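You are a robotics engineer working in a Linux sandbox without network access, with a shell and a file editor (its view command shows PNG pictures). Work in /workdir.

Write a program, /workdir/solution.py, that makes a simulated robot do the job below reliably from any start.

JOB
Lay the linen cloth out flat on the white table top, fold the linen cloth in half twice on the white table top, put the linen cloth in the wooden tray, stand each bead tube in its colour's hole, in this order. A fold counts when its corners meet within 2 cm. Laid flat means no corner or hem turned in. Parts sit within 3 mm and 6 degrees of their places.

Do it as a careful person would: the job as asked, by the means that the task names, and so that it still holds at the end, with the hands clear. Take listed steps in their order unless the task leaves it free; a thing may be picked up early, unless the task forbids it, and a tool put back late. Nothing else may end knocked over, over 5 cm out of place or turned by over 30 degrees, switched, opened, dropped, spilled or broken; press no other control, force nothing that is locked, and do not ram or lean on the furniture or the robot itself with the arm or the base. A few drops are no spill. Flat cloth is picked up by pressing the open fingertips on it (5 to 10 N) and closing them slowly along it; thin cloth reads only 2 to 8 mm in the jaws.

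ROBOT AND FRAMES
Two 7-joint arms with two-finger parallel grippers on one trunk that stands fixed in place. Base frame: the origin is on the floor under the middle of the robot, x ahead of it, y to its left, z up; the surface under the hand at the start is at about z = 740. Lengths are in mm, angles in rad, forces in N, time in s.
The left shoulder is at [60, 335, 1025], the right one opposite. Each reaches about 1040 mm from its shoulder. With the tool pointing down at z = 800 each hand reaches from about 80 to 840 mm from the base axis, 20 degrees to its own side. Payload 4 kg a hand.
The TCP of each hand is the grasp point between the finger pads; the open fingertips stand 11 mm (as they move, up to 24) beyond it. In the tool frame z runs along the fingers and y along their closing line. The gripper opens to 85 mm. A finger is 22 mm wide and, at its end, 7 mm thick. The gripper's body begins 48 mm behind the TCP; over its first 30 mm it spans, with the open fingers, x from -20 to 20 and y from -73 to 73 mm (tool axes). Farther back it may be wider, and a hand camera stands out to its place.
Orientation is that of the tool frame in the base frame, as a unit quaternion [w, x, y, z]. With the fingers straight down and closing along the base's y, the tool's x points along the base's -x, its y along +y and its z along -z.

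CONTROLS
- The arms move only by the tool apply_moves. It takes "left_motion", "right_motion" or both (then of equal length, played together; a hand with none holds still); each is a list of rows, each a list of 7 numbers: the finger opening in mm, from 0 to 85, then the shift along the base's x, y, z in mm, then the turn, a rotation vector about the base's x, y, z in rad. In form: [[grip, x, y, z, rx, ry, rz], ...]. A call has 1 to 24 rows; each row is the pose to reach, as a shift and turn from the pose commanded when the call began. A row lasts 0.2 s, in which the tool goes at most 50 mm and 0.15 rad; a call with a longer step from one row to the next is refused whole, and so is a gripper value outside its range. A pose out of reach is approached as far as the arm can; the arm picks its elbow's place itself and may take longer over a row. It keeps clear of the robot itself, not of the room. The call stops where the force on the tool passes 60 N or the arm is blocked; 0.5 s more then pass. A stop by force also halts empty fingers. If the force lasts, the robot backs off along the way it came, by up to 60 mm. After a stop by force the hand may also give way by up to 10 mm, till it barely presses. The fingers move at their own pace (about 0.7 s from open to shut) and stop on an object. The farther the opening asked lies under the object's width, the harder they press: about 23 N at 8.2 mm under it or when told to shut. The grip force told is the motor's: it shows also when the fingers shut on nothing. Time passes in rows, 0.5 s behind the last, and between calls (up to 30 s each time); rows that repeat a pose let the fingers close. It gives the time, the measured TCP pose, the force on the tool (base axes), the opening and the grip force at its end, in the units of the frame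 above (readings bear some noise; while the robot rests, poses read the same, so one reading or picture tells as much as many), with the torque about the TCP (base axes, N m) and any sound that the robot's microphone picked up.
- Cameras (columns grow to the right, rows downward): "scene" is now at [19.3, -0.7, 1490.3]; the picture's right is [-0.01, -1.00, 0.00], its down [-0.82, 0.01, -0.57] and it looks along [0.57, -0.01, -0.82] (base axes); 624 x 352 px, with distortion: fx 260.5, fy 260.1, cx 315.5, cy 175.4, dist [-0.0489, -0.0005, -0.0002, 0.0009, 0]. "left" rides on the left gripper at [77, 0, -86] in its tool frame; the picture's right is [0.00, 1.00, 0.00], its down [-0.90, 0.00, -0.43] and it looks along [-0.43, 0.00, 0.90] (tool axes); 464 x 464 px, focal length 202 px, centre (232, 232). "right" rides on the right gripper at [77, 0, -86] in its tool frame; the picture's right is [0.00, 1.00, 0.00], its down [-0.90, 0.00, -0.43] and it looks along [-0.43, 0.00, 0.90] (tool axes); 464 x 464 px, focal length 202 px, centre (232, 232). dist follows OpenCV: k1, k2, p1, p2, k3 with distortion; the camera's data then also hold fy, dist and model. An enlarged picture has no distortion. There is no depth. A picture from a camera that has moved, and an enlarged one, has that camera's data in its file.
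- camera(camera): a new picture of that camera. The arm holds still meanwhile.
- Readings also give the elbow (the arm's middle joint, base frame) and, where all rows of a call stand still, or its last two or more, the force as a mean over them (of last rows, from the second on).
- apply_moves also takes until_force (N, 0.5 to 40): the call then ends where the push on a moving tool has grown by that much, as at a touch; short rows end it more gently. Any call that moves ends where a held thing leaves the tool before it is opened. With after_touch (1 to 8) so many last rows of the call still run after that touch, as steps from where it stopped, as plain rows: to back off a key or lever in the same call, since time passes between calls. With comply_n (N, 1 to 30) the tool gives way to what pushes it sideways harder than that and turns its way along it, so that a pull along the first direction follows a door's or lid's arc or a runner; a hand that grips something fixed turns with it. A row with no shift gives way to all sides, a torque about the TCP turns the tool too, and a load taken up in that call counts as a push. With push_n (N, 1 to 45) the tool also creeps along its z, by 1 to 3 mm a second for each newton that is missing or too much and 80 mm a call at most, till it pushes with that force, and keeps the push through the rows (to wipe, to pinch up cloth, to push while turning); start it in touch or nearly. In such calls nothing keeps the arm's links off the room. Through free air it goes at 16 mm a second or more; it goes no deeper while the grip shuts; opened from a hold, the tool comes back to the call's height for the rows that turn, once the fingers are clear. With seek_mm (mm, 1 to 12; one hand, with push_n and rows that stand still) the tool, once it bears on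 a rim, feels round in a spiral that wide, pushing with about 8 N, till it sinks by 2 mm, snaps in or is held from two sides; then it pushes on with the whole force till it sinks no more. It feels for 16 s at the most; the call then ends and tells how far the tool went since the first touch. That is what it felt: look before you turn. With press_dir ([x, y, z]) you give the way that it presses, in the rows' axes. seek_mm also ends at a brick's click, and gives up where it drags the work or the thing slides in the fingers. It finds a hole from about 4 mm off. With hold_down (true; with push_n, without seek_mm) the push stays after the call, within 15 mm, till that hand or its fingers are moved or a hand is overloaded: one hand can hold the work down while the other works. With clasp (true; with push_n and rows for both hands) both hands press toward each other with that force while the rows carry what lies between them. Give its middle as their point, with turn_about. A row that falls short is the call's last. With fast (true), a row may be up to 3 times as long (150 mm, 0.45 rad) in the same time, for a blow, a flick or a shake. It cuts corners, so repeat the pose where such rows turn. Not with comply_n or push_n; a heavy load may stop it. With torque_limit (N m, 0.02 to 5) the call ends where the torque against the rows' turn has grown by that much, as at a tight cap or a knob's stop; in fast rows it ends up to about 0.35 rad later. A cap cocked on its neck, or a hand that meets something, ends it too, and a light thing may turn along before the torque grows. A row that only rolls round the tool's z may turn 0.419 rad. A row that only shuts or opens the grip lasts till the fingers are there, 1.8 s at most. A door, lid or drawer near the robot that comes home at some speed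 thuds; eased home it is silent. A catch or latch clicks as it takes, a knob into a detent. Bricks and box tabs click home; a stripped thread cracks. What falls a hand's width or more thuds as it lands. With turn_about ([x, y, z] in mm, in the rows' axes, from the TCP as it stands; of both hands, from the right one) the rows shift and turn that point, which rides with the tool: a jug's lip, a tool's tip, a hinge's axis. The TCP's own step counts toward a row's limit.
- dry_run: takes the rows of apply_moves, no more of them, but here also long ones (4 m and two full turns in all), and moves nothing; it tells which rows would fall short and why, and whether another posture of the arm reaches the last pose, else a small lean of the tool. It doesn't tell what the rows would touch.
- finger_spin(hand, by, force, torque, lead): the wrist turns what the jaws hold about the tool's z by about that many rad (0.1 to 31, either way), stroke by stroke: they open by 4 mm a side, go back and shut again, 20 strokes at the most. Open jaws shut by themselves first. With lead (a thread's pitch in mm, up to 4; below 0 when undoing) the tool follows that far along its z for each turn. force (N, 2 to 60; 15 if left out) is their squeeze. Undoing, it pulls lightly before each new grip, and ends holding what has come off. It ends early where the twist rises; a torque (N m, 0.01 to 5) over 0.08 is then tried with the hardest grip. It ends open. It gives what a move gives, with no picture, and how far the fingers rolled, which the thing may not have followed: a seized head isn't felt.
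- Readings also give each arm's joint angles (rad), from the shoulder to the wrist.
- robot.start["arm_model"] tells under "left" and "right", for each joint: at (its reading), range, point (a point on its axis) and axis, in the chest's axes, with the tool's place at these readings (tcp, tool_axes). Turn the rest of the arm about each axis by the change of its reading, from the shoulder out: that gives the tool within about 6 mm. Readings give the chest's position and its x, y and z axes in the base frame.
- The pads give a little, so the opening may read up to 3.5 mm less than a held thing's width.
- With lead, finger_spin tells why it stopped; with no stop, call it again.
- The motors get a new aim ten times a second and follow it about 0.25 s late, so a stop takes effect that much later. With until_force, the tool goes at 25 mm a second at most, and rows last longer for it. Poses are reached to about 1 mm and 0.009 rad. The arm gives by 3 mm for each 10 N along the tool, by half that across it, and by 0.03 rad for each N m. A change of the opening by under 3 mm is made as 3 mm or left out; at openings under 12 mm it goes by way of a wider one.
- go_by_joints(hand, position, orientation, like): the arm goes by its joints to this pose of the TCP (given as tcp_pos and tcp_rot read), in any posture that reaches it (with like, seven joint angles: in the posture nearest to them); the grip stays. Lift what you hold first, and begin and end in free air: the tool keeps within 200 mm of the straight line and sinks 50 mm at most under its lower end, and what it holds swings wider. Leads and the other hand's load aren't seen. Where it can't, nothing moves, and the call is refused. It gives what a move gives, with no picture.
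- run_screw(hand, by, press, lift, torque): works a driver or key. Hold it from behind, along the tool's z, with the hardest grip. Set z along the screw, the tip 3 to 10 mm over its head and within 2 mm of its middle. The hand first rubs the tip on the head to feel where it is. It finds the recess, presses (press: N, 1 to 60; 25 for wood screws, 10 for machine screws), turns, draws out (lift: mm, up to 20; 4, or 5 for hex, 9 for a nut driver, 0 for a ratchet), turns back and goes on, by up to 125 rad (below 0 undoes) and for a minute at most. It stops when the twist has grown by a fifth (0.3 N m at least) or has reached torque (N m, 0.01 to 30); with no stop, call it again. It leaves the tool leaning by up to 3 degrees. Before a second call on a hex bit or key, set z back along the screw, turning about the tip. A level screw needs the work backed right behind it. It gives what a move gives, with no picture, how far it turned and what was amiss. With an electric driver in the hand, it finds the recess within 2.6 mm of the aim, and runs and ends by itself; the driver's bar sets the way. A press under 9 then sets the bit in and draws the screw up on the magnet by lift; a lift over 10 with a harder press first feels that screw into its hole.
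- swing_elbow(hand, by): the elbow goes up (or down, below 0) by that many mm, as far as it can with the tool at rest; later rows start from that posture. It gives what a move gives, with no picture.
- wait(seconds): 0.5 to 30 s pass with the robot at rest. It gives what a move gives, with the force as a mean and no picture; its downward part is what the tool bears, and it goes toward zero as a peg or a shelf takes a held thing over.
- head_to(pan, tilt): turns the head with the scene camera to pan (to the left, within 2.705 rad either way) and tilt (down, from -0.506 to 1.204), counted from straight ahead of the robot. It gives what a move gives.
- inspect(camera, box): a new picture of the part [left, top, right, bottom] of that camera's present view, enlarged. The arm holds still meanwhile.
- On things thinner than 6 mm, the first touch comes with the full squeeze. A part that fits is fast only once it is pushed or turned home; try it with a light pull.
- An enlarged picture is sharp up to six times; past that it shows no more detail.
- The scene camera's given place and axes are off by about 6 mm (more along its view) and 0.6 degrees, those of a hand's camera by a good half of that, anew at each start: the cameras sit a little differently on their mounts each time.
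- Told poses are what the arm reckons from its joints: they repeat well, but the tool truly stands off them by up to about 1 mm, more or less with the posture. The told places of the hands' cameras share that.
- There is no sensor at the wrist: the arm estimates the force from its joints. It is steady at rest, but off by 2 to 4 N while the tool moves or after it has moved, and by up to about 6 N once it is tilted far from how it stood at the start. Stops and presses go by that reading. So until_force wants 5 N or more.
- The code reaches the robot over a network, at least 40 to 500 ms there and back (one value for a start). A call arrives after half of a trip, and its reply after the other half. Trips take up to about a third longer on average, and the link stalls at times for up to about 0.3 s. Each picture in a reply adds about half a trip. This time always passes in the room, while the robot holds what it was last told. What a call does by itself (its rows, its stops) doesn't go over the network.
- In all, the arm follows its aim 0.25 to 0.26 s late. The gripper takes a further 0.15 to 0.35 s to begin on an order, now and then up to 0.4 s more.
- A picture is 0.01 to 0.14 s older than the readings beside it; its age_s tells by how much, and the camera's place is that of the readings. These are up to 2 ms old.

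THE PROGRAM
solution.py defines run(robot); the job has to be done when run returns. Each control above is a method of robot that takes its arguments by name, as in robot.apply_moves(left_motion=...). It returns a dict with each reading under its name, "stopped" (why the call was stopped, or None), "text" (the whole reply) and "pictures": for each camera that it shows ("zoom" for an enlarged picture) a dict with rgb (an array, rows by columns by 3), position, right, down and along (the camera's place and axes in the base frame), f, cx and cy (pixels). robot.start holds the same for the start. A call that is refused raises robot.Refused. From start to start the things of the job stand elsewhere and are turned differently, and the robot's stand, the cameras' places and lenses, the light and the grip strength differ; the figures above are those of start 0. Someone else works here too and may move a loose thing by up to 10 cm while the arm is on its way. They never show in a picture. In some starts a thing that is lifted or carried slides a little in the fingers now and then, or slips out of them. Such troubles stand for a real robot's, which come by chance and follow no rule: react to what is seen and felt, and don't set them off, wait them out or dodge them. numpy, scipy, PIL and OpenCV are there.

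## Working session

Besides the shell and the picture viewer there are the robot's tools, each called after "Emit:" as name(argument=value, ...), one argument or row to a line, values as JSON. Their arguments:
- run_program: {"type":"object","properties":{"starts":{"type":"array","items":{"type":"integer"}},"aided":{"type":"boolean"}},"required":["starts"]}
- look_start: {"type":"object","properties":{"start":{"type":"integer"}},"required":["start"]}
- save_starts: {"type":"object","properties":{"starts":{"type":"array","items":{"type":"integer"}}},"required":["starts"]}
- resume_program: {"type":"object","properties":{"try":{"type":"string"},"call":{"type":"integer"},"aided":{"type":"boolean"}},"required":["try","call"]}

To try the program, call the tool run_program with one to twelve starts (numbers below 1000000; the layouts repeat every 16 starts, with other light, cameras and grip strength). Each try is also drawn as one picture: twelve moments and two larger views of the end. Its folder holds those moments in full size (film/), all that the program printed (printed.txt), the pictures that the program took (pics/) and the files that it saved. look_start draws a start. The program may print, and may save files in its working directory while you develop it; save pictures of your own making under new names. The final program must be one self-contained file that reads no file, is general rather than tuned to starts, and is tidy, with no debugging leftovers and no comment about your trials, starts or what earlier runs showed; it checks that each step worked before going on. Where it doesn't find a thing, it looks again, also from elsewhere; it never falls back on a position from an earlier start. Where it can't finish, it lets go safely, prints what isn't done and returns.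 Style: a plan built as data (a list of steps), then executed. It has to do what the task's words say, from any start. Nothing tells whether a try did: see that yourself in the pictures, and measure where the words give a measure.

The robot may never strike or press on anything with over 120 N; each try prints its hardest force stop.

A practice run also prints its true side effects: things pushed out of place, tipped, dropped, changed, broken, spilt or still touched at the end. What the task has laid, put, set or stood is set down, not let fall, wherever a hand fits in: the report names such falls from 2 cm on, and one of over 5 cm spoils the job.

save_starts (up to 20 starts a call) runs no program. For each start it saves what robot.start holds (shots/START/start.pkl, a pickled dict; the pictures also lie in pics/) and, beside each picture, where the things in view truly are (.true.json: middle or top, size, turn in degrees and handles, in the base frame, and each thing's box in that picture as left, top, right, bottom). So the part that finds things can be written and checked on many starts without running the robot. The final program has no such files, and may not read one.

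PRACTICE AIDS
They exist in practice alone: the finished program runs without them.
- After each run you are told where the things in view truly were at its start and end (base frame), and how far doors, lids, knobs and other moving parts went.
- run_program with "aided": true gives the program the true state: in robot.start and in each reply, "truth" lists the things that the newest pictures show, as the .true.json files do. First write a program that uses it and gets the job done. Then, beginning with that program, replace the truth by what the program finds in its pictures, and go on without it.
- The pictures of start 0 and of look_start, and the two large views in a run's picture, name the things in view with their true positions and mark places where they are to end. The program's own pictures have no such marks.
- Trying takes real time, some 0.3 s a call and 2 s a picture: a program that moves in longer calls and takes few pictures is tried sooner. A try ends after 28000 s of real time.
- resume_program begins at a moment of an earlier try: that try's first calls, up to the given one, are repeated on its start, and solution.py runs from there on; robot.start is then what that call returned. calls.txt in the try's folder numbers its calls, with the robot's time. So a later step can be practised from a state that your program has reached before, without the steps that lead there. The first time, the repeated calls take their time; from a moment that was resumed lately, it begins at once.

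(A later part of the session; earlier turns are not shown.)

```bash
cd /workdir; cat src/f_arms.py src/h_handle.py
```

```text
# ---------------------------------------------------------------- moving the arms

@dataclass(frozen=True)
class Pose:
    """Where a hand's fingertips are, the bearing of its camera's side, and how its fingers lean from straight down."""
    hand: str
    tip: np.ndarray
    yaw: float
    lean: np.ndarray

    @property
    def axes(self):
        return turn([self.lean[1], -self.lean[0], 0]) @ turn([0, 0, self.yaw]) @ np.diag([1., -1., -1.])

    @property
    def tcp(self):
        return self.tip - TIP_BEYOND_TCP * self.axes[:, 2]

    @property
    def reach(self):
        return norm(self.tip - WRIST_BEHIND_TIP * self.axes[:, 2] - SHOULDER[self.hand])

    @property
    def twist(self):
        """The yaw, counted from the way out from the shoulder; the wrist rolls farther to its own side."""
        return wrap(self.yaw - outward(self.hand, self.tip) - SIDE[self.hand] / 2) + SIDE[self.hand] / 2

    def at(self, p=None, z=None):
        return replace(self, tip=at_height(self.tip if p is None else p, self.tip[2] if z is None else z))

    def shifted(self, way, z=None):
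        return self.at(self.tip[:2] + way, z)

    def swung(self, angle):
        """The same pose, turned about the upright through its fingertips."""
        return replace(self, yaw=self.yaw + angle, lean=turned(self.lean, angle))

    def within(self, reach=FULL_REACH):
        """The same pose, leaning outward or inward as far as the arm needs."""
        pose, out = self, heading(outward(self.hand, self.tip))
        while not LEAST_REACH < pose.reach < reach and norm(pose.lean) < 1.3:
            pose = replace(pose, lean=pose.lean + np.copysign(.02, pose.reach - LEAST_REACH) * out)
        return pose

    def numbers(self):
        return np.array([*self.tip, outward(self.hand, self.tip) + self.twist, *self.lean])

    def hull(self, opening):
        """Points on the outside of the fingers, the gripper's body, the camera and the wrist."""
        boxes = ((11, opening / 2 + 7, 0), (11, opening / 2 + 12, -24), (14, opening / 2 + 22, -40), (16, opening / 2 + 34, -54),
                 (18, opening / 3 + 48, -70), (20, opening / 8 + 63, -88), (38, 52, -120), (45, 45, -160), (45, 45, -330))
        points = [(a * x, b * y, z) for x, y, z in boxes for a in (-1, 0, 1) for b in (-1, -.5, 0, .5, 1)]
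        points += [(100, y, z) for y in (-25, 25) for z in (-100, -140)]
        return self.tip + np.array(points, float) @ self.axes.T

    def balls(self, opening):
        """The middles and radii of balls that cover the fingers, the gripper's body, the camera and the wrist."""
        pairs = ((opening / 2 + 4, -10, 14), (opening / 2 + 12, -45, 18), (opening / 4 + 24, -85, 30))
        balls = np.array([(0, side * y, z, radius) for y, z, radius in pairs for side in (-1, 1)] + [(78, 0, -120, 31)]
                         + [(0, 0, z, radius) for z, radius in ((-125, 45), (-175, 48), (-225, 50), (-280, 55), (-333, 60))])
        return self.tip + balls[:, :3] @ self.axes.T, balls[:, 3]


def clearance(left, right, opening):
    (left_middles, left_radii), (right_middles, right_radii) = left.balls(opening), right.balls(opening)
    return (np.linalg.norm(left_middles[:, None] - right_middles, axis=-1) - left_radii[:, None] - right_radii).min()


def apart(poses, opening):
    """The poses of one or both hands; both lean away from each other as far as they need to stay clear."""
    for _ in range(20 if len(poses) == 2 else 0):
        if clearance(*poses, opening) > 12:
            break
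        poses = [replace(pose, lean=pose.lean + .03 * unit((other.tip - pose.tip)[:2])) for pose, other in zip(poses, poses[::-1])]
    return poses


def other_hand(hand):
    return HANDS[hand == "left"]


def outward(hand, p):
    return bearing(np.asarray(p)[:2] - SHOULDER[hand][:2])


def upright(hand, p, z, yaw):
    return Pose(hand, at_height(p, z), yaw, np.zeros(2))


def level_pose(hand, p, z, yaw, least=0.):
    """The pose that leans least while both fingertips stay at one height, or None if none is in reach."""
    way = heading(yaw) * np.sign(np.cos(yaw - outward(hand, p)))
    for lean in np.arange(least, .95, .03):
        pose = Pose(hand, at_height(p, z), yaw, lean * way)
        if max(pose.reach, pose.at(z=z + 70).reach) < FULL_REACH:
            return pose
    return None


def viewpoint(hand, target, distance, twist=0.):
    """A pose whose camera sees the target past the fingers, their tips that far from it."""
    out = outward(hand, target)
    for lean in np.arange(.12, 1.1, .03):
        pose = Pose(hand, target, out + twist, lean * heading(out))
        pose = replace(pose, tip=target - pose.axes @ [50, 0, distance])
        if pose.reach < EASY_REACH:
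            break
    return pose


def park_pose(hand):
    return Pose(hand, np.array([480., SIDE[hand] * 470, 1000.]), 0., np.zeros(2))


class Arms:
    """The robot's two arms and three cameras."""

    def __init__(self, robot):
        self.robot = robot
        self.reading = robot.start
        self.opening = {hand: 85. if self.gap(hand) > 30 else 0. for hand in HANDS}
        self.mounts = {camera: np.zeros(6) for camera in (*HANDS, "scene")}
        self.head = robot.start["pictures"].get("scene")

    def call(self, control, **arguments):
        try:
            reply = getattr(self.robot, control)(**arguments)
        except self.robot.Refused as refusal:
            raise Trouble(f"{control} was refused: {refusal}") from refusal
        if "left_tcp_pos" in reply:
            self.reading = reply
        return reply

    def gap(self, hand):
        return self.reading[hand + "_finger_gap"]

    def pose(self, hand):
        axes = Rotation.from_quat(np.roll(self.reading[hand + "_tcp_rot"], -1)).as_matrix()
        lean = unit(axes[:2, 2]) * np.arccos(np.clip(-axes[2, 2], -1, 1))
        yaw = bearing(turn([-lean[1], lean[0], 0]) @ axes[:, 0])
        return Pose(hand, self.reading[hand + "_tcp_pos"] + TIP_BEYOND_TCP * axes[:, 2], yaw, lean)

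    def rows(self, motions, **options):
        """Play rows as they are; a stop that was not asked for is trouble."""
        reply = self.call("apply_moves", **as_arguments(motions), **options)
        self.opening.update({hand: float(rows[-1][0]) for hand, rows in motions.items()})
        if "left the tool" in (reply["stopped"] or ""):
            if all(self.gap(hand) > 26 for hand in motions):
                return False
            raise Slip("what was held has left the fingers")
        if reply["stopped"] and "until_force" not in options:
            raise Trouble(f"a move was stopped: {reply['stopped']}")
        return bool(reply["stopped"])

    def way_through(self, stations, step, turn_step, opening):
        stations = [station if isinstance(station, list) else [station] for station in stations]
        way = [[self.pose(pose.hand) for pose in stations[0]]]
        for start, end in zip(way[:1] + stations, stations):
            for between in poses_between(start, end, step, turn_step):
                way += poses_between(way[-1], apart(between, opening), step + 2, turn_step + .005)
        return way

    def rows_along(self, way, opening):
        return {start.hand: [[self.opening[start.hand] if opening is None else opening,
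                              *(pose.tcp - start.tcp), *turn_between(start.axes, pose.axes)] for pose in later]
                for start, *later in zip(*way)}

    def move(self, *stations, opening=None, step=45., **options):
        """Go through stations, each a pose or a list of poses, one for each moving hand. True if a touch ended it."""
        way = self.way_through(stations, step, .14, max(self.opening.values()) if opening is None else opening)
        for part in (way[first:first + 25] for first in range(0, len(way) - 1, 24)):
            if self.rows(self.rows_along(part, opening), **options):
                return True
            for pose in part[-1]:
                if norm(self.pose(pose.hand).tip - pose.tip) > 25:
                    raise Shortfall(f"the {pose.hand} hand fell short of its aim")
        return False

    def could_move(self, *stations):
        """Whether the arms would get through these stations without meeting their limits or each other."""
        motions = self.rows_along(self.way_through(stations, 500., 1.5, 60.)[:25], None)
        try:
            text = self.call("dry_run", **as_arguments(motions))["text"]
            print("dry", text[:230]) if "fall short" in text else None  #D
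            return "fall short" not in text
        except Trouble:
            return False

    def way_to(self, poses, height=860.):
        """The stations of the safe way to these poses: up, across, and down."""
        here = [self.pose(pose.hand) for pose in poses]
        heights = [max(a.tip[2], b.tip[2], height) for a, b in zip(here, poses)]
        return [[pose.at(z=z).within() for pose, z in zip(ends, heights)] for ends in (here, poses)] + [list(poses)]

    def travel(self, *poses, opening=None, height=860.):
        self.move(*self.way_to(poses, height), opening=opening)

    def park(self, *hands):
        """Take the hands out of the way, and undo what their arms' postures have drifted."""
        away = [park_pose(hand) for hand in hands or HANDS if norm(self.pose(hand).tip - park_pose(hand).tip) > 20]
        if away:
            self.travel(*away)
        for pose in away:
            if np.any(np.abs(np.subtract(self.reading[pose.hand + "_joint angles"], ELBOW_UP)) > POSTURE_LEEWAY):
                print("POSTURE", pose.hand, self.reading[pose.hand + "_joint angles"])  #D
                with suppress(Trouble):
                    self.reset(pose.hand)

    def reset(self, hand):
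        """Park the hand with its elbow up and its wrist in the middle of its range."""
        pose = park_pose(hand)
        self.call("go_by_joints", hand=hand, position=pose.tcp.tolist(), like=ELBOW_UP,
                  orientation=np.roll(Rotation.from_matrix(pose.axes).as_quat(), 1).tolist())

    def grip(self, hands, opening):
        self.rows({hand: [[opening, 0, 0, 0, 0, 0, 0]] for hand in hands})

    def rise(self, hands, height=30.):
        self.rows({hand: [[self.opening[hand], 0, 0, height * k / 2, 0, 0, 0] for k in (1, 2)] for hand in hands})

    def view(self, camera):
        picture = self.call("camera", camera=camera)["pictures"][camera]
        if camera == "scene":
            self.head = picture
        return View(picture, camera, self.mounts[camera])

    def close_view(self, camera, points):
        """An enlarged picture of the part of the camera's view that holds these points."""
        if camera == "scene":
            whole = View(self.head) if self.head else self.view(camera)
        else:
            pose = self.pose(camera)
            right, down, along = (pose.axes @ CAMERA_AXES).T
            whole = View({**HAND_CAMERA, "position": pose.tcp + pose.axes @ CAMERA_ON_TOOL, "right": right,
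                          "down": down, "along": along, "rgb": np.empty((464, 464, 0))})
        pixels = whole.pixel(points)
        low = np.clip(pixels.min(0), 0, whole.size - 40)
        high = np.clip(pixels.max(0), low + 40, whole.size)
        reply = self.call("inspect", camera=camera, box=[int(x) for x in (*low, *high)])
        return View(reply["pictures"]["zoom"], camera, self.mounts[camera])


def as_arguments(motions):
    return {hand + "_motion": np.array(rows, float).tolist() for hand, rows in motions.items()}


def poses_between(starts, ends, step, turn_step):
    """The stations from one to the next, near enough to each other for one row each."""
    changes = [end.numbers() - start.numbers() for start, end in zip(starts, ends)]
    count = max(max((norm(d[:3]) + TIP_BEYOND_TCP * norm(d[4:])) / step, (abs(d[3]) + norm(d[4:])) / turn_step) for d in changes)
    stations = []
    for share in np.linspace(0, 1, int(count) + 2)[1:]:
        numbers = [start.numbers() + share * d for start, d in zip(starts, changes)]
        stations.append([Pose(start.hand, n[:3], n[3], n[4:]) for start, n in zip(starts, numbers)])
    return stations


def around(p, z, radius):
    return at_height(np.asarray(p)[:2] + radius * heading(np.arange(8) * np.pi / 4).T, z)


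# ---------------------------------------------------------------- looking at the cloth and taking hold of it

DOWN = [0, 0, -1]
WIPE_OPENING = 1.       # an opening of 0 is kept for holding cloth
CORNER_LAY = ((60, 400), (80, 350), (185, 230), (295, 110), (360, 35), (400, 12))       # depth and height of the hand


def look_at_cloth(bench):
    """The cloth, from as straight above as the left hand gets; the tray and the tubes are found again with it."""
    arms, table = bench.arms, bench.table

    def find(view):
        return find_cloth(view, table.middle, 520, table)

    cloth = find(bench.look_over()) or bench.search(find)
    for margin in (45, 110):
        if cloth is None:
            break
        middle, half = cloth.middle, min(np.linalg.norm(cloth.outline - cloth.middle, axis=1).max() + margin, 300)
        arms.travel(viewpoint("left", at_height(middle, TABLE_Z), min(1.2 * half, 280)), opening=85)
        view = arms.close_view("left", around(middle, TABLE_Z, half))
        cloth = find_cloth(view, middle, half + 60, table)
        if cloth and np.all(view.shows(at_height(cloth.outline + (cloth.outline - cloth.middle) / 25, TABLE_Z))):
            bench.cloth = cloth
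            report(bench, cloth)  #D
            return cloth
    raise Trouble("the cloth was not found")


def corner_near(arms, hand, p, half):
    """The cloth round p, as this hand's camera sees it, and its corner there; None for what does not show."""
    cloth = find_cloth(arms.close_view(hand, around(p, TABLE_Z, half)), p, half + 20)
    corners = [corner for corner in cloth.corners if norm(corner.point - p) < 25] if cloth else []
    return cloth, min(corners, key=lambda corner: norm(corner.point - p), default=None)


def pinch_options(bench, hand, p, ridge, opening, slack=.8, z=TABLE_Z):
    """Poses that pinch up a ridge along about this bearing at p, with their costs, the best first."""
    options = []
    for off in np.arange(-slack, slack + .01, .1):
        for yaw in (ridge + off, ridge + off + np.pi):
            pose = level_pose(hand, p, z, yaw)
            if pose and abs(pose.twist) < 2.35 and bench.has_room(pose, opening):
                options.append((abs(off) + 1.5 * norm(pose.lean) + .1 * abs(pose.twist), pose))
    return sorted(options, key=lambda option: option[0])


def hover(pose, height=55.):
    return pose.at(z=pose.tip[2] + height)


def skim(pose, height=8.):
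    """The pose with its lowest edge just above the cloth."""
    return hover(pose, height + 11 * np.sin(norm(pose.lean)))


def pinch(bench, poses, opening, force):
    """Press the open fingertips on the cloth, close them along it, and lift a little. True if all hold cloth.

    Two hands come together meanwhile, by as much cloth as their inner fingers take up.
    """
    arms, motions = bench.arms, {}
    bench.cloth = None
    arms.move(*[[hover(pose) for pose in poses]] * 2, [skim(pose) for pose in poses], opening=opening)
    for pose, other in zip(poses, poses[::-1]):
        inward = unit((other.tip - pose.tip)[:2])
        way = .55 * abs(pose.axes[:2, 1] @ inward) * inward
        motions[pose.hand] = [[grip, *((opening - grip) * way), 0, 0, 0, 0] for grip in [opening] * 4 + [*np.arange(opening - 10, 9, -10), 0, 0]]
    arms.rows(motions, push_n=force, press_dir=DOWN)
    arms.rise(motions)
    print("pinched", [(hand, arms.gap(hand)) for hand in motions])  #D
    return all(holds_cloth(arms, hand) for hand in motions)


def holds_cloth(arms, hand):
    return arms.opening[hand] == 0 and arms.gap(hand) > 1.


def release(arms, poses, opening):
    """Open the fingers just above the table and lift them clear."""
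    arms.move(*[[hover(pose, abs(pose.axes[2, 1]) * opening / 2) for pose in poses]] * 4, opening=opening)
    arms.rise([pose.hand for pose in poses], 40)


def press_open(arms, ways, opening):
    """Open the fingers while they press on the cloth, so that they spread their ridge; then slide each hand its way."""
    grips = [0, 0, 0, 0, *np.linspace(14, opening, int(opening / 11)), opening, opening]
    shares = np.linspace(0, 1, int(max(map(norm, ways.values())) / 7) + 1)[1:]
    rows = [(grip, 0.) for grip in grips] + [(opening, share) for share in shares]
    arms.rows({hand: [[grip, *(share * way), -grip ** 2 / 650, 0, 0, 0] for grip, share in rows] for hand, way in ways.items()},
              push_n=6, press_dir=DOWN)
    arms.rise(ways, 50)


def wipe(bench, *stations, step=6.):
    """Press the shut fingers on the cloth at the first station and draw it along through the others."""
    arms, hands = bench.arms, [pose.hand for pose in stations[0]]
    bench.cloth = None
    if len(hands) == 1:
        arms.park(other_hand(hands[0]))
    arms.move(*arms.way_to([hover(pose) for pose in stations[0]], 820.), [skim(pose, 3.) for pose in stations[0]], opening=WIPE_OPENING)
    way = [stations[0]] * 4
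    for station in stations[1:]:
        way += poses_between(way[-1], station, step, .14)
    for first in range(0, len(way) - 1, 24):
        arms.rows(arms.rows_along(way[first:first + 25], None), push_n=4, press_dir=DOWN)
    arms.rise(hands, 50)


def stroke(bench, *strokes):
    """Smooth the cloth with shut fingers, each stroke from a place along a way; two at once if both hands get there."""
    def best_pose(hand, p, way):
        return next(((cost + .3 * (hand == "right"), pose)
                     for cost, pose in pinch_options(bench, hand, p, bearing(way) + np.pi / 2, 0, 1.5)
                     if bench.has_room(pose.shifted(way), 0, 3.) and pose.shifted(way).reach < FULL_REACH + 10), (np.inf, None))

    plans = [[best_pose(hand, *one) for hand, one in zip(hands, strokes)] for hands in permutations(HANDS, len(strokes))]
    for plan in sorted(plans, key=lambda plan: sum(cost for cost, _ in plan)):
        starts = [pose for _, pose in plan if pose]
        ends = [pose.shifted(way) for pose, (_, way) in zip(starts, strokes)]
        if len(starts) == len(strokes) and (len(starts) == 1 or bench.arms.could_move(*bench.arms.way_to(starts), ends)):
            print("  stroke", [(pose.hand, bench.table.place(pose.tip), round(norm(way))) for pose, (_, way) in zip(starts, strokes)])  #D
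            return wipe(bench, starts, ends)
    for one in strokes if len(strokes) > 1 else ():
        stroke(bench, one)


def lay_by_one_hand(bench, hand, yaw=None):
    """Hang the cloth from one hand and lay it down along the lane, so that its lowest corner comes free."""
    arms, now = bench.arms, bench.arms.pose(hand)
    places = [(bench.table.point(bench.lane(), depth), TABLE_Z + height) for depth, height in CORNER_LAY]
    yaw = outward(hand, places[-1][0]) + np.clip(now.twist, -2, 2) if yaw is None else yaw
    stations = [upright(hand, p, z, yaw).within(700) for p, z in places]
    arms.move(now.at(z=stations[0].tip[2]).within(), stations[0], stations[0], step=40)
    arms.move(*stations[1:], step=28)
    release(arms, stations[-1:], 46)


def lay_by_both_hands(bench):
    arms = bench.arms
    poses = [arms.pose(hand) for hand in HANDS]
    middle = np.mean([pose.tip for pose in poses], 0)
    low = [pose.shifted(bench.table.point(bench.lane(), 280) - middle[:2], TABLE_Z + 25).within() for pose in poses]
    arms.move([pose.at(z=max(middle[2], TABLE_Z + 100)).within() for pose in poses], low, step=30)
    release(arms, low, 46)


def set_cloth_down(bench):
    """Lay whatever cloth the hands may still hold on the lane; even shut jaws that read empty can hold some."""
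    arms = bench.arms
    poses = [arms.pose(hand) for hand in HANDS if arms.opening[hand] == 0]
    if not poses:
        return
    if all(pose.tip[2] < TABLE_Z + 60 and bench.table.holds(pose.tip, -10) for pose in poses):
        release(arms, [pose.at(z=min(pose.tip[2], TABLE_Z + 18)) for pose in poses], 46)
        return
    if len(poses) == 2 and holds_cloth(arms, "left") == holds_cloth(arms, "right"):
        try:
            lay_by_both_hands(bench)
            return
        except Trouble as trouble:
            print(f"Laying the cloth down by one hand, since {trouble}.")
    hand = max((pose.hand for pose in poses), key=partial(holds_cloth, arms))
    arms.grip([other_hand(hand)], 46)
    arms.park(other_hand(hand))
    lay_by_one_hand(bench, hand)
```

```bash
cd /workdir; cat src/j_folds.py; cat dev/hook.py; cat dev/b2.sh
```

```text
# ---------------------------------------------------------------- the first fold
# Both hands pinch up a ridge along the cloth's middle, check that it lies out equally far on either side,
# hang it in front of the table, and draw it onto the top over the edge.

HALF_SIDE = CLOTH_SIDE / 2
RIDGE_OPENING, RIDGE_HEIGHT = 40., 52.
SKIRT = 103.            # how far the cloth lies out beside the ridge if the fingers took up all that they spanned
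RIDGE_ALOFT = 143.
RIDGE_LAY = ((-50, 73), (10, 55), (80, 35), (161, 16))         # depth and height of the hands


def facing(corners):
    """The way from the near side of a frame into it."""
    return left_of(unit(corners[1] + corners[2] - corners[0] - corners[3]))


def folded_frame(bench, width):
    """The frame of the folded cloth, if it is this wide, half its side deep, and trim."""
    cloth = bench.cloth or look_at_cloth(bench)
    corners = cloth.frame(bench.to_fold)
    sides = np.linalg.norm(np.roll(corners, -1, 0) - corners, axis=1)
    over = sides - (width, HALF_SIDE) * 2
    tips = [corner.point for corner in cloth.corners if corner.angle < 110]
    split = max((norm(a - b) for a, b in permutations(tips, 2) if norm(a - b) < 80), default=0)
    print("  frame", sides, "fill %.2f split %d" % (cloth.area / polygon_area(corners), split), dists())  #D
    if over.max() > 17 or over.min() < -.1 * width - 8 or split > 24 or not .88 < cloth.area / polygon_area(corners) < 1.07:
        raise Spoiled("the fold is not trim")
    bench.to_fold = facing(corners)
    return corners


def skirts(bench, pose, inward):
    """How far the cloth's corners lie out to the left and to the right of the hand that holds up the ridge's end."""
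    ticks, rows = np.arange(40., 150.), np.arange(-20., 10., 2.)
    places = pose.tip[:2] + rows[:, None, None] * inward + np.array([1, -1])[:, None, None, None] * ticks[:, None] * left_of(inward)
    view = bench.arms.close_view(pose.hand, at_height(places.reshape(-1, 2), TABLE_Z))
    masks = [cloth_mask(view.sample(at_height(side, TABLE_Z + 2))) for side in places]
    return np.array([np.sort((mask * ticks).max(1))[-3] for mask in masks])


def raise_ridge(bench, poses):
    """Pinch up the ridge and hold it taut; gives the poses, and how unevenly the cloth lies out from it."""
    arms = bench.arms
    across = unit((poses[1].tip - poses[0].tip)[:2])
    arms.travel(*map(hover, poses), opening=RIDGE_OPENING)
    if not pinch(bench, poses, RIDGE_OPENING, 12):
        return poses, np.inf
    poses = [pose.shifted(-2 * SIDE[pose.hand] * across, TABLE_Z + RIDGE_HEIGHT) for pose in poses]
    arms.move(poses, step=15)
    seen = np.array([skirts(bench, pose, SIDE[pose.hand] * across) for pose in poses])
    tent(bench, poses, seen)  #D
    thick = max(map(arms.gap, HANDS)) - 5.5
    return poses, max(np.abs(seen[:, 0] - seen[:, 1]).max(), 1.3 * (seen.max() - SKIRT), 8 + 5 * thick if thick > 0 else 0)


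def lay_ridge(bench, poses):
    """Lay the ridge's cloth down doubled, along the table's front edge."""
    arms, table = bench.arms, bench.table
    middle = (poses[0].tip + poses[1].tip)[:2] / 2
    swing = wrap(bearing(table.right) - bearing(poses[1].tip - poses[0].tip))

    def hands_at(depth, height, share=1.):
        place = middle + share * (lay_place(bench, depth) - middle)
        return [pose.swung(share * swing).at(place + turned(pose.tip[:2] - middle, share * swing), TABLE_Z + height).within() for pose in poses]

    low = [hands_at(*station) for station in RIDGE_LAY]
    arms.move(*(hands_at(RIDGE_LAY[0][0], RIDGE_ALOFT, share) for share in [*np.linspace(0, 1, 7), 1, 1]), step=35)
    arms.move(*low, step=22)
    arms.move(*[low[-1]] * 3, opening=30)
    arms.move(hands_at(RIDGE_LAY[-1][0] + 30, 12), hands_at(RIDGE_LAY[-1][0] + 40, 72), step=15)
    bench.to_fold = table.back


def first_ridge(bench, cloth):
    """The poses that pinch the flat cloth's middle line at its left and right sides, or None."""
    corners = cloth.frame(bench.table.back)
    ends = (corners[0] + corners[3]) / 2, (corners[1] + corners[2]) / 2
    poses = []
    for hand, end, other in zip(HANDS, ends, ends[::-1]):
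        inward = unit(other - end)
        side = cloth.outline[np.linalg.norm(cloth.outline - end, axis=1).argmin()]
        options = pinch_options(bench, hand, end + (18 + (side - end) @ inward) * inward, bearing(inward), RIDGE_OPENING, 0.)
        if not options:
            return None
        pose = options[0][1]
        poses.append(pose.shifted(np.clip(50 * pose.lean @ inward, -4, 6) * inward))
    return apart(poses, RIDGE_OPENING)


def fold_in_half(bench):
    arms = bench.arms
    poses = bench.cloth and first_ridge(bench, bench.cloth)
    if not poses:
        raise Spoiled("the cloth has to be laid flat again")
    poses, uneven = raise_ridge(bench, poses)
    if uneven > min(9 + 2 * bench.setbacks["uneven ridge"], 15):
        bench.setbacks["uneven ridge"] += 1
        arms.move([pose.at(z=TABLE_Z + 14) for pose in poses], step=12)
        press_open(arms, dict.fromkeys(HANDS, np.zeros(2)), RIDGE_OPENING + 10)
        raise Spoiled("the ridge did not run along the cloth's middle")
    lay_ridge(bench, poses)
    folded_frame(bench, CLOTH_SIDE)


# ---------------------------------------------------------------- taking folded cloth by its faces
# A pinch from above would shift its layers against each other. So one end is slid out over the table's edge,
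# and each hand scoops up a corner of it from the side. The cloth's own corners are always at the right hand.

OVERHANG = 32.
SCOOP_OUT = 18.                     # the fingertips: outside the table's edge,
SCOOP_IN = np.array([26., -22.])    # and in from the cloth's left and right sides
SCOOP_LEAN, SCOOP_TILT, SCOOP_OPENING = .7, .18, 84.
# The lower fingertip starts close to the edge, under a corner that may hang straight down, and sweeps it out and up.
SCOOP_WAY = ((32, 13, 54, 1.), (0, 12.5, 54, 1.), (0, 12.5, 43, 1.), (0, 15, 37, 1.), (0, 21, 32, 1.), (0, 28, 25, .7), (0, 28, 16, .4),
             (0, SCOOP_OUT, 8, 0), (0, SCOOP_OUT, 3, 0))        # aside, outside the edge, below the top, and how much flatter


def end_hands(middle, way, z, span, flip=None):
    """Both hands, leaning apart, on the corners of an end from which the cloth lies this way.

    With flip, from 0 to 1, the hands are rolled so that they turn that end over.
    """
    rolls = (0, 0) if flip is None else (flip * np.pi, (1 - flip) * np.pi)
    return [Pose(hand, at_height(middle + SIDE[hand] * left_of(way) * span / 2, z), bearing(way) + roll,
                 SCOOP_TILT * way - SIDE[hand] * SCOOP_LEAN * left_of(way)).within() for hand, roll in zip(HANDS, rolls)]


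def yawning(pose, opening):
    """The pose that keeps the lower fingertip in its place while the jaws are this far open."""
    inward = pose.axes[:, 1] * np.sign(pose.axes[2, 1])
    return replace(pose, tip=pose.tip + opening / 2 * inward + opening ** 2 / 650 * pose.axes[:, 2])


def work_jaws(arms, poses, openings):
    """Open or close the jaws step by step by their upper fingers alone."""
    arms.rows({pose.hand: [[opening, *(yawning(pose, opening).tcp - arms.pose(pose.hand).tcp), 0, 0, 0] for opening in openings]
               for pose in poses})


def let_end_go(arms, poses):
    """Open the jaws a little, and draw the lower fingers out from under the cloth."""
    work_jaws(arms, poses, [12, 22, 22, 22])
    out = [unit((pose.tip - other.tip)[:2]) for pose, other in zip(poses, poses[::-1])]
    arms.move(*([yawning(pose, 22).shifted(aside * way, pose.tip[2] + up) for pose, way in zip(poses, out)]
                for aside, up in ((14, 7), (32, 22), (45, 80))), step=12)


def edge_place(bench):
    """From the table's left edge to where the cloth's end is taken."""
    return float(np.clip(bench.free_width(280) - 125, 130, 165))


def slide_out(bench, corners):
    """Slide and turn the cloth under two fingertips till the near side of this frame overhangs the table's edge."""
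    table, middle, way = bench.table, corners.mean(0), facing(corners)
    half = norm(corners[2] + corners[3] - corners[0] - corners[1]) / 4
    angle, shift = wrap(bearing(table.back) - bearing(way)), table.point(edge_place(bench), half - OVERHANG) - middle
    spokes = ((62 - half) * way, (half - 24) * way) if half > 100 else (44 * (way + left_of(way)), -20 * way - 44 * left_of(way))
    shares, paths = np.linspace(0, 1, 3 + int(6 * abs(angle))), []
    print("  slide %.2f" % angle, table.place(middle), table.place(middle + shift))  #D
    for hand, spoke in zip(HANDS, spokes):
        places = [middle + share ** (.6 if half > 100 else 1.3) * shift + turned(spoke * (1 + .02 * share), share * angle) for share in shares]
        options = ([upright(hand, p, TABLE_Z, outward(hand, places[0]) + twist + share * angle).within(700) for p, share in zip(places, shares)]
                   for twist in sorted(np.arange(-2.2, 2.3, .2), key=lambda twist: abs(twist + angle / 2)))
        paths.append(next((path for path in options if all(bench.has_room(pose, 0) and abs(pose.twist) < 2.4 for pose in path)), None))
    if None in paths:
        raise Trouble("there is no room to slide the cloth")
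    wipe(bench, *(apart(list(poses), 0) for poses in zip(*paths)), step=10.)
    bench.to_fold = turned(bench.to_fold, angle)


def bring_end_out(bench, length):
    """Have the end to the left of the cloth's last fold overhang the table's edge.

    Gives the places on the table of the frame's corners, as they would be if that end did not droop.
    """
    lengths = np.full((2, 1), length)
    for _ in range(4):
        corners = np.roll(folded_frame(bench, length), 1, 0)
        sides = corners[:2] - corners[:1:-1]
        seen = np.linalg.norm(sides, axis=1, keepdims=True)
        lengths = np.maximum(lengths, seen)
        corners[:2] += sides * (lengths / seen - 1)
        places = bench.table.place(corners)
        print("  end", places.round().tolist(), rel(bench))  #D
        if np.all(np.abs(places[:2, 1] + OVERHANG + (2, 0)) < (9, 6)) and abs(places[:2, 0].mean() - edge_place(bench)) < 20:
            return places
        slide_out(bench, corners)
    raise Trouble("the cloth's end does not overhang the table's edge")


def scoop_end(bench, places, flip=None):
    """Take the overhanging end in both hands; gives the place across the table of their middle, and their span."""
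    arms, table = bench.arms, bench.table
    tips = places[:2, 0] + SCOOP_IN
    poses = end_hands(table.point(tips.mean(), -SCOOP_OUT), table.back, TABLE_Z - 3, np.ptp(tips), flip)
    ways = [[yawning(replace(pose, lean=pose.lean + flatter * (.15 * SIDE[pose.hand] * table.right - .07 * table.back))
                     .shifted((SCOOP_OUT - out) * table.back - aside * SIDE[pose.hand] * table.right, TABLE_Z - below), SCOOP_OPENING)
             for aside, out, below, flatter in SCOOP_WAY] for pose in poses]
    arms.travel(*(hover(way[0], 110) for way in ways), opening=SCOOP_OPENING)
    bench.cloth = None
    for pose, way in zip(poses[::-1], ways[::-1]):
        arms.move(*way, step=16)
        work_jaws(arms, [pose], [70, 56, 42, 28, 14, 0, 0, 0])
    snap(bench, table.point(edge_place(bench), 0), 130)  #D
    if not all(holds_cloth(arms, hand) for hand in HANDS):
        let_end_go(arms, poses)
        raise Trouble("the fingers did not get the cloth's end")
    return tips.mean(), np.ptp(tips)


# ---------------------------------------------------------------- the second fold
# One half of the doubled cloth stays where it lies, while the hands turn the other over onto it.

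FLAP_ARC = ((0., 0, 0., 0), (.02, 24, .05, 0), (.1, 64, .22, 7), (.26, 100, .42, 12), (.47, 117, .6, 12), (.7, 104, .82, 6),
            (.86, 70, .97, 0), (.96, 38, 1., 0), (1., 15, 1., 0))       # share of the way, height, flip, and slack between the hands
SCOOP_DRAW = np.array([2., 15.])    # how far the far right corner is drawn to the left and toward the robot meanwhile
FLAP_LANDS = (25., 10.)             # how far to the right of and beyond the right hand's fingertips the flap's corner lands


def fold_in_half_again(bench):
    arms, table = bench.arms, bench.table
    places = bring_end_out(bench, CLOTH_SIDE)
    across, span = scoop_end(bench, places, 0.)
    skew = np.clip((places[1, 1] + places[2, 1] - places[0, 1] - places[3, 1]) / HALF_SIDE, -.1, .1)
    start = table.point(across, -SCOOP_OUT)

    def arc_onto(corner):
        goal = corner - turned((FLAP_LANDS[0] + span / 2) * table.right + (FLAP_LANDS[1] - places[1, 1] - OVERHANG) * table.back, skew)
        return [end_hands(start + share * (goal - start), turned(table.back, share * skew), TABLE_Z + height, span - slack, flip)
                for share, height, flip, slack in FLAP_ARC]

    corner = table.point(*(places[2] - SCOOP_DRAW))
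    arc = arc_onto(corner)
    try:
        arms.move(*arc[1:-2], step=18)
        seen = corner_near(arms, "right", corner, 55)[1]
        print("  far corner", table.place(corner), seen and (table.place(seen.point), round(seen.angle)), rel(bench))  #D
        if seen and 55 < seen.angle < 125:
            corner = seen.point
            arc = arc_onto(corner)
        arms.move(*arc[-3:], step=18)
    except Trouble:
        passed = np.argmin([norm(poses[0].tip - arms.pose("left").tip) for poses in arc])
        arms.move(*arc[passed::-1], step=18)
        let_end_go(arms, arc[0])
        raise
    snap(bench)  #D
    let_end_go(arms, arc[-1])
    bench.to_fold = -table.back
    folded_frame(bench, HALF_SIDE)


# ---------------------------------------------------------------- putting the cloth in the tray

CARRY_HEIGHT = TABLE_Z + 190
TRAY_LAY = ((55, 150), (48, 112), (5, 72), (-33, 34), (-53, 14))       # along the well, and above its floor


def carrying_hands(bench, middle, way, z, span):
    return [bench.off_wall(pose) for pose in end_hands(middle, way, z, span)]


def tray_stations(bench, way, span):
    return [carrying_hands(bench, bench.tray.middle + along * way, way, TRAY_FLOOR_Z + height, span) for along, height in TRAY_LAY]


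def way_into_tray(bench, span):
    """The way along the well in which the hands lay the cloth most easily."""
    def strain(way):
        leans = [(pose.lean @ way, abs(cross(way, pose.lean))) for poses in tray_stations(bench, way, span) for pose in poses]
        return abs(bearing(way)) + 3 * np.linalg.norm(np.array(leans) - (SCOOP_TILT, SCOOP_LEAN), axis=1).max()
    return min(heading(bearing(bench.tray.to_rack) + np.arange(4) * np.pi / 2).T, key=strain)


def clear_tray(bench):
    """Stand the tubes aside that are in the way of the hands at the tray."""
    poses = tray_stations(bench, way_into_tray(bench, 90), 90)[-1]
    hull = np.vstack([yawning(pose, 22).hull(22) for pose in poses])
    low = hull[hull[:, 2] < CAP_Z + 12, :2]
    stand_aside(bench, [colour for colour, tube in bench.tubes.items() if np.linalg.norm(low - tube, axis=1).min() < CAP_RADIUS + 14])


def put_in_tray(bench):
    arms, table = bench.arms, bench.table
    clear_tray(bench)
    across, span = scoop_end(bench, bring_end_out(bench, HALF_SIDE))
    place, was = table.point(across, -SCOOP_OUT), table.back
    stations = [end_hands(place, was, z, span) for z in (TABLE_Z + 30, CARRY_HEIGHT - 30)]
    for _ in range(3):
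        way = way_into_tray(bench, span)
        goal, swing = bench.tray.middle + TRAY_LAY[0][0] * way, wrap(bearing(way) - bearing(was))
        arms.move(*stations, *(carrying_hands(bench, place + share * (goal - place), turned(was, share * swing), CARRY_HEIGHT, span)
                               for share in np.linspace(.2, 1, 5)), step=30)
        place, was, stations = goal, way, []
        tray = bench.tray_in(arms.close_view("scene", around(bench.tray.middle, RACK_Z, 260)))
        print("  aloft", dists(), tray and tray.middle - bench.tray.middle)  #D
        if tray is None or norm(tray.rack - bench.tray.rack) + norm(tray.middle - bench.tray.middle) < 16:
            break
        bench.tray = tray
    stations = tray_stations(bench, way_into_tray(bench, span), span)
    arms.move(*stations, step=16)
    snap(bench, bench.tray.middle)  #D
    let_end_go(arms, stations[-1])
    cloth = look_at_cloth(bench)
    print("  in tray", bench.tray.inside(cloth.outline).min(), cloth.area / HALF_SIDE ** 2, (cloth.middle - bench.tray.middle) @ np.c_[way, left_of(way)], dists(), DEV.truth['linen cloth']['top_z'])  #D
    if bench.tray.inside(cloth.outline).min() < -25:
        raise Spoiled("the cloth does not lie in the tray")



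# ======== development hooks
import pickle, sys, traceback
np.set_printoptions(precision=1, suppress=True, linewidth=200, legacy='1.25')
_LOG = open('log.txt', 'w'); _say = print
class Cap(BaseException): pass
class DEV: cap = 1000; n = 0; calls = 0; truth = {}; arms = None; raw = []
def print(*a):
    _LOG.write('[%d %.0fs] ' % (DEV.calls, DEV.arms.reading['clock'] if DEV.arms else 0) + ' '.join(str(x) for x in a) + '\n'); _LOG.flush()
def _note(o):
    if 'truth' in o:
        DEV.raw = o['truth']
        for t in o['truth']: DEV.truth[t['name'] + ('' if 'centre' in t else ' top')] = t
_call = Arms.call
def _dev_call(self, control, **kw):
    if DEV.arms is None: _note(self.robot.start)
    DEV.arms = self; DEV.calls += 1
    if self.reading['clock'] > DEV.cap: print('CAP'); raise Cap()
    o = _call(self, control, **kw); _note(o)
    if o.get('stopped') and 'until_force' not in kw: print('STOPPED', o['stopped'])
    if control == 'apply_moves' and 'short' in o['text']: print('SHORT', [l for l in o['text'].split('\n') if 'short' in l])
    if control in ('camera', 'inspect'):
        p = o['pictures']['zoom' if control == 'inspect' else kw['camera']]; q = dict(p); DEV.n += 1
        q['rgb'] = cv2.imencode('.png', p['rgb'][..., ::-1])[1]; q['truth'] = DEV.raw; q['camera'] = kw['camera']; q['mount'] = self.mounts[kw['camera']]
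        q['read'] = {k: v for k, v in self.reading.items() if k not in ('pictures', 'truth', 'text', 'arm_model')}
        f = sys._getframe(1)
        while f.f_code.co_name in ('view', 'close_view', 'search', '<lambda>', 'find', '<listcomp>'): f = f.f_back
        pickle.dump(q, open('d%03d_%s.pkl' % (DEV.calls, f.f_code.co_name), 'wb'))
    return o
Arms.call = _dev_call
def true_corners(): return np.array(DEV.truth['linen cloth']['own_corners'])
def attempt(f, *a):
    try: return f(*a)
    except Trouble as e: print('TROUBLE', f.__name__, a[1:], e)
    except Exception: print(traceback.format_exc())
def report(bench, cloth, holds=None, what=None):
    C = true_corners(); T = bench.table
    if not holds:
        print('STATE', 'area', round(cloth.area / CLOTH_SIDE ** 2, 2), 'open', DEV.truth['linen cloth']['lies_open'], (cloth.flaw() or 'FLAT') if cloth.area > .8 * CLOTH_SIDE ** 2 else '', np.round(np.c_[T.place(C), C[:, 2] - 740]).astype(int).tolist())
    else:
        print('  ACT', {None: 'kite', 1: 'away', -1: 'toward'}[what], *['%s c%d@%d a%d l%.2f lean%.1f' % (h.pose.hand[0], np.linalg.norm(C[:, :2] - h.corner.point, axis=1).argmin(), np.linalg.norm(C[:, :2] - h.corner.point, axis=1).min(), h.corner.angle, h.corner.chance, norm(h.pose.lean)) for h in holds], 'L%d' % norm(holds[0].corner.point - holds[-1].corner.point))
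def look_away(b): b.arms.robot.head_to(pan=-2.6, tilt=-.4)
def variant():
    k=int(open('/tmp/count').read()); open('/tmp/count','w').write(str(k+1)); return k
def rel(b):
    C=true_corners(); return np.round(np.c_[b.table.place(C),C[:,2]-740]).astype(int).tolist()
def dists():
    C=true_corners(); return {'%d%d'%(i,j):int(round(norm(C[i]-C[j]))) for i in range(4) for j in range(i) if norm(C[i]-C[j])<90}
def tent(b,poses,seen):
    m=(poses[0].tip+poses[1].tip)[:2]/2; a=unit(poses[1].tip-poses[0].tip)[:2]; C=true_corners()[:,:2]-m
    print('  tent',[b.arms.gap(h) for h in HANDS],'seen',seen.tolist(),'true',C@left_of(a),C@a)
def quick(robot):
    b=Bench(robot); b.arms.view('scene'); t=DEV.truth['white table top top']; y=np.radians(t['yaw']); back=heading(y+np.pi/2)
    b.table=Table(np.array(t['top'][:2])+344.3*left_of(back)-316.7*back,back)
    top=np.array(DEV.truth['wooden tray top']['top'][:2]); c=DEV.truth['wooden tray']; mid=np.array(c['centre'][:2])
    u=max((heading(np.radians(c['yaw'])+k*np.pi/2) for k in range(4)),key=lambda u:u@(mid-top)); b.tray=Tray((top+mid-25*u)/2,u); b.to_fold=back
    k=min(MOUNTS,key=lambda k:norm(np.array(k)-b.arms.head['position'])); print('mount key',norm(np.array(k)-b.arms.head['position'])); b.arms.mounts.update({c:np.array(m) for c,m in MOUNTS[k].items()})
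    return b
def peek(b,p,hand='left',yaw=None,lean=.9,r=45):
    yaw=outward(hand,p) if yaw is None else yaw
    pose=Pose(hand,at_height(p,750),yaw,lean*heading(yaw)); pose=replace(pose,tip=pose.tip-pose.axes@[40,0,110])
    b.arms.travel(pose,opening=85,height=820); b.arms.close_view(hand,around(p,750,r))
def snap(b,p=None,r=190):
    b.arms.head=b.arms.head or b.arms.robot.camera(camera='scene')['pictures']['scene']
    b.arms.close_view('scene',around(b.table.point(145,130) if p is None else p,780,r))
    if max(abs(true_corners()[:,2]-740))<500: print('  ',[b.arms.gap(h) for h in HANDS],rel(b),*([b.table.place(b.arms.pose('right').tip),np.array(b.arms.reading['right_ft_force'])] if getattr(DEV,'slow',0) else []))
def verdict(b,tag):
    c=look_at_cloth(b,true_corners()[:,:2].mean(0)*.5+.5*np.array(DEV.truth['linen cloth']['centre'][:2]),150); C=true_corners()
    print('RESULT',tag,'MAX',round(max(norm(x-y) for x in C for y in C)),rel(b),'top',DEV.truth['linen cloth']['top_z']-740,'open',DEV.truth['linen cloth']['lies_open']); return c
_run=run
def run(robot):
    try: (globals().get('exp') or _run)(robot)
    except Cap: pass
    except Exception: print(traceback.format_exc())
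sh /workdir/dev/brief.sh $1 'STATE|ACT|TROUBLE|DONE|Error|stroke|Could|CAP' 60 | sed -E 's/ l[01]\.[0-9]+//g; s/ lean[0-9.]*//g; s/stroke [^|]*\|/s/g; s/ L[0-9]*\|/|/g; s/ l\|/|/g; s/ lea?\|/|/g'
```

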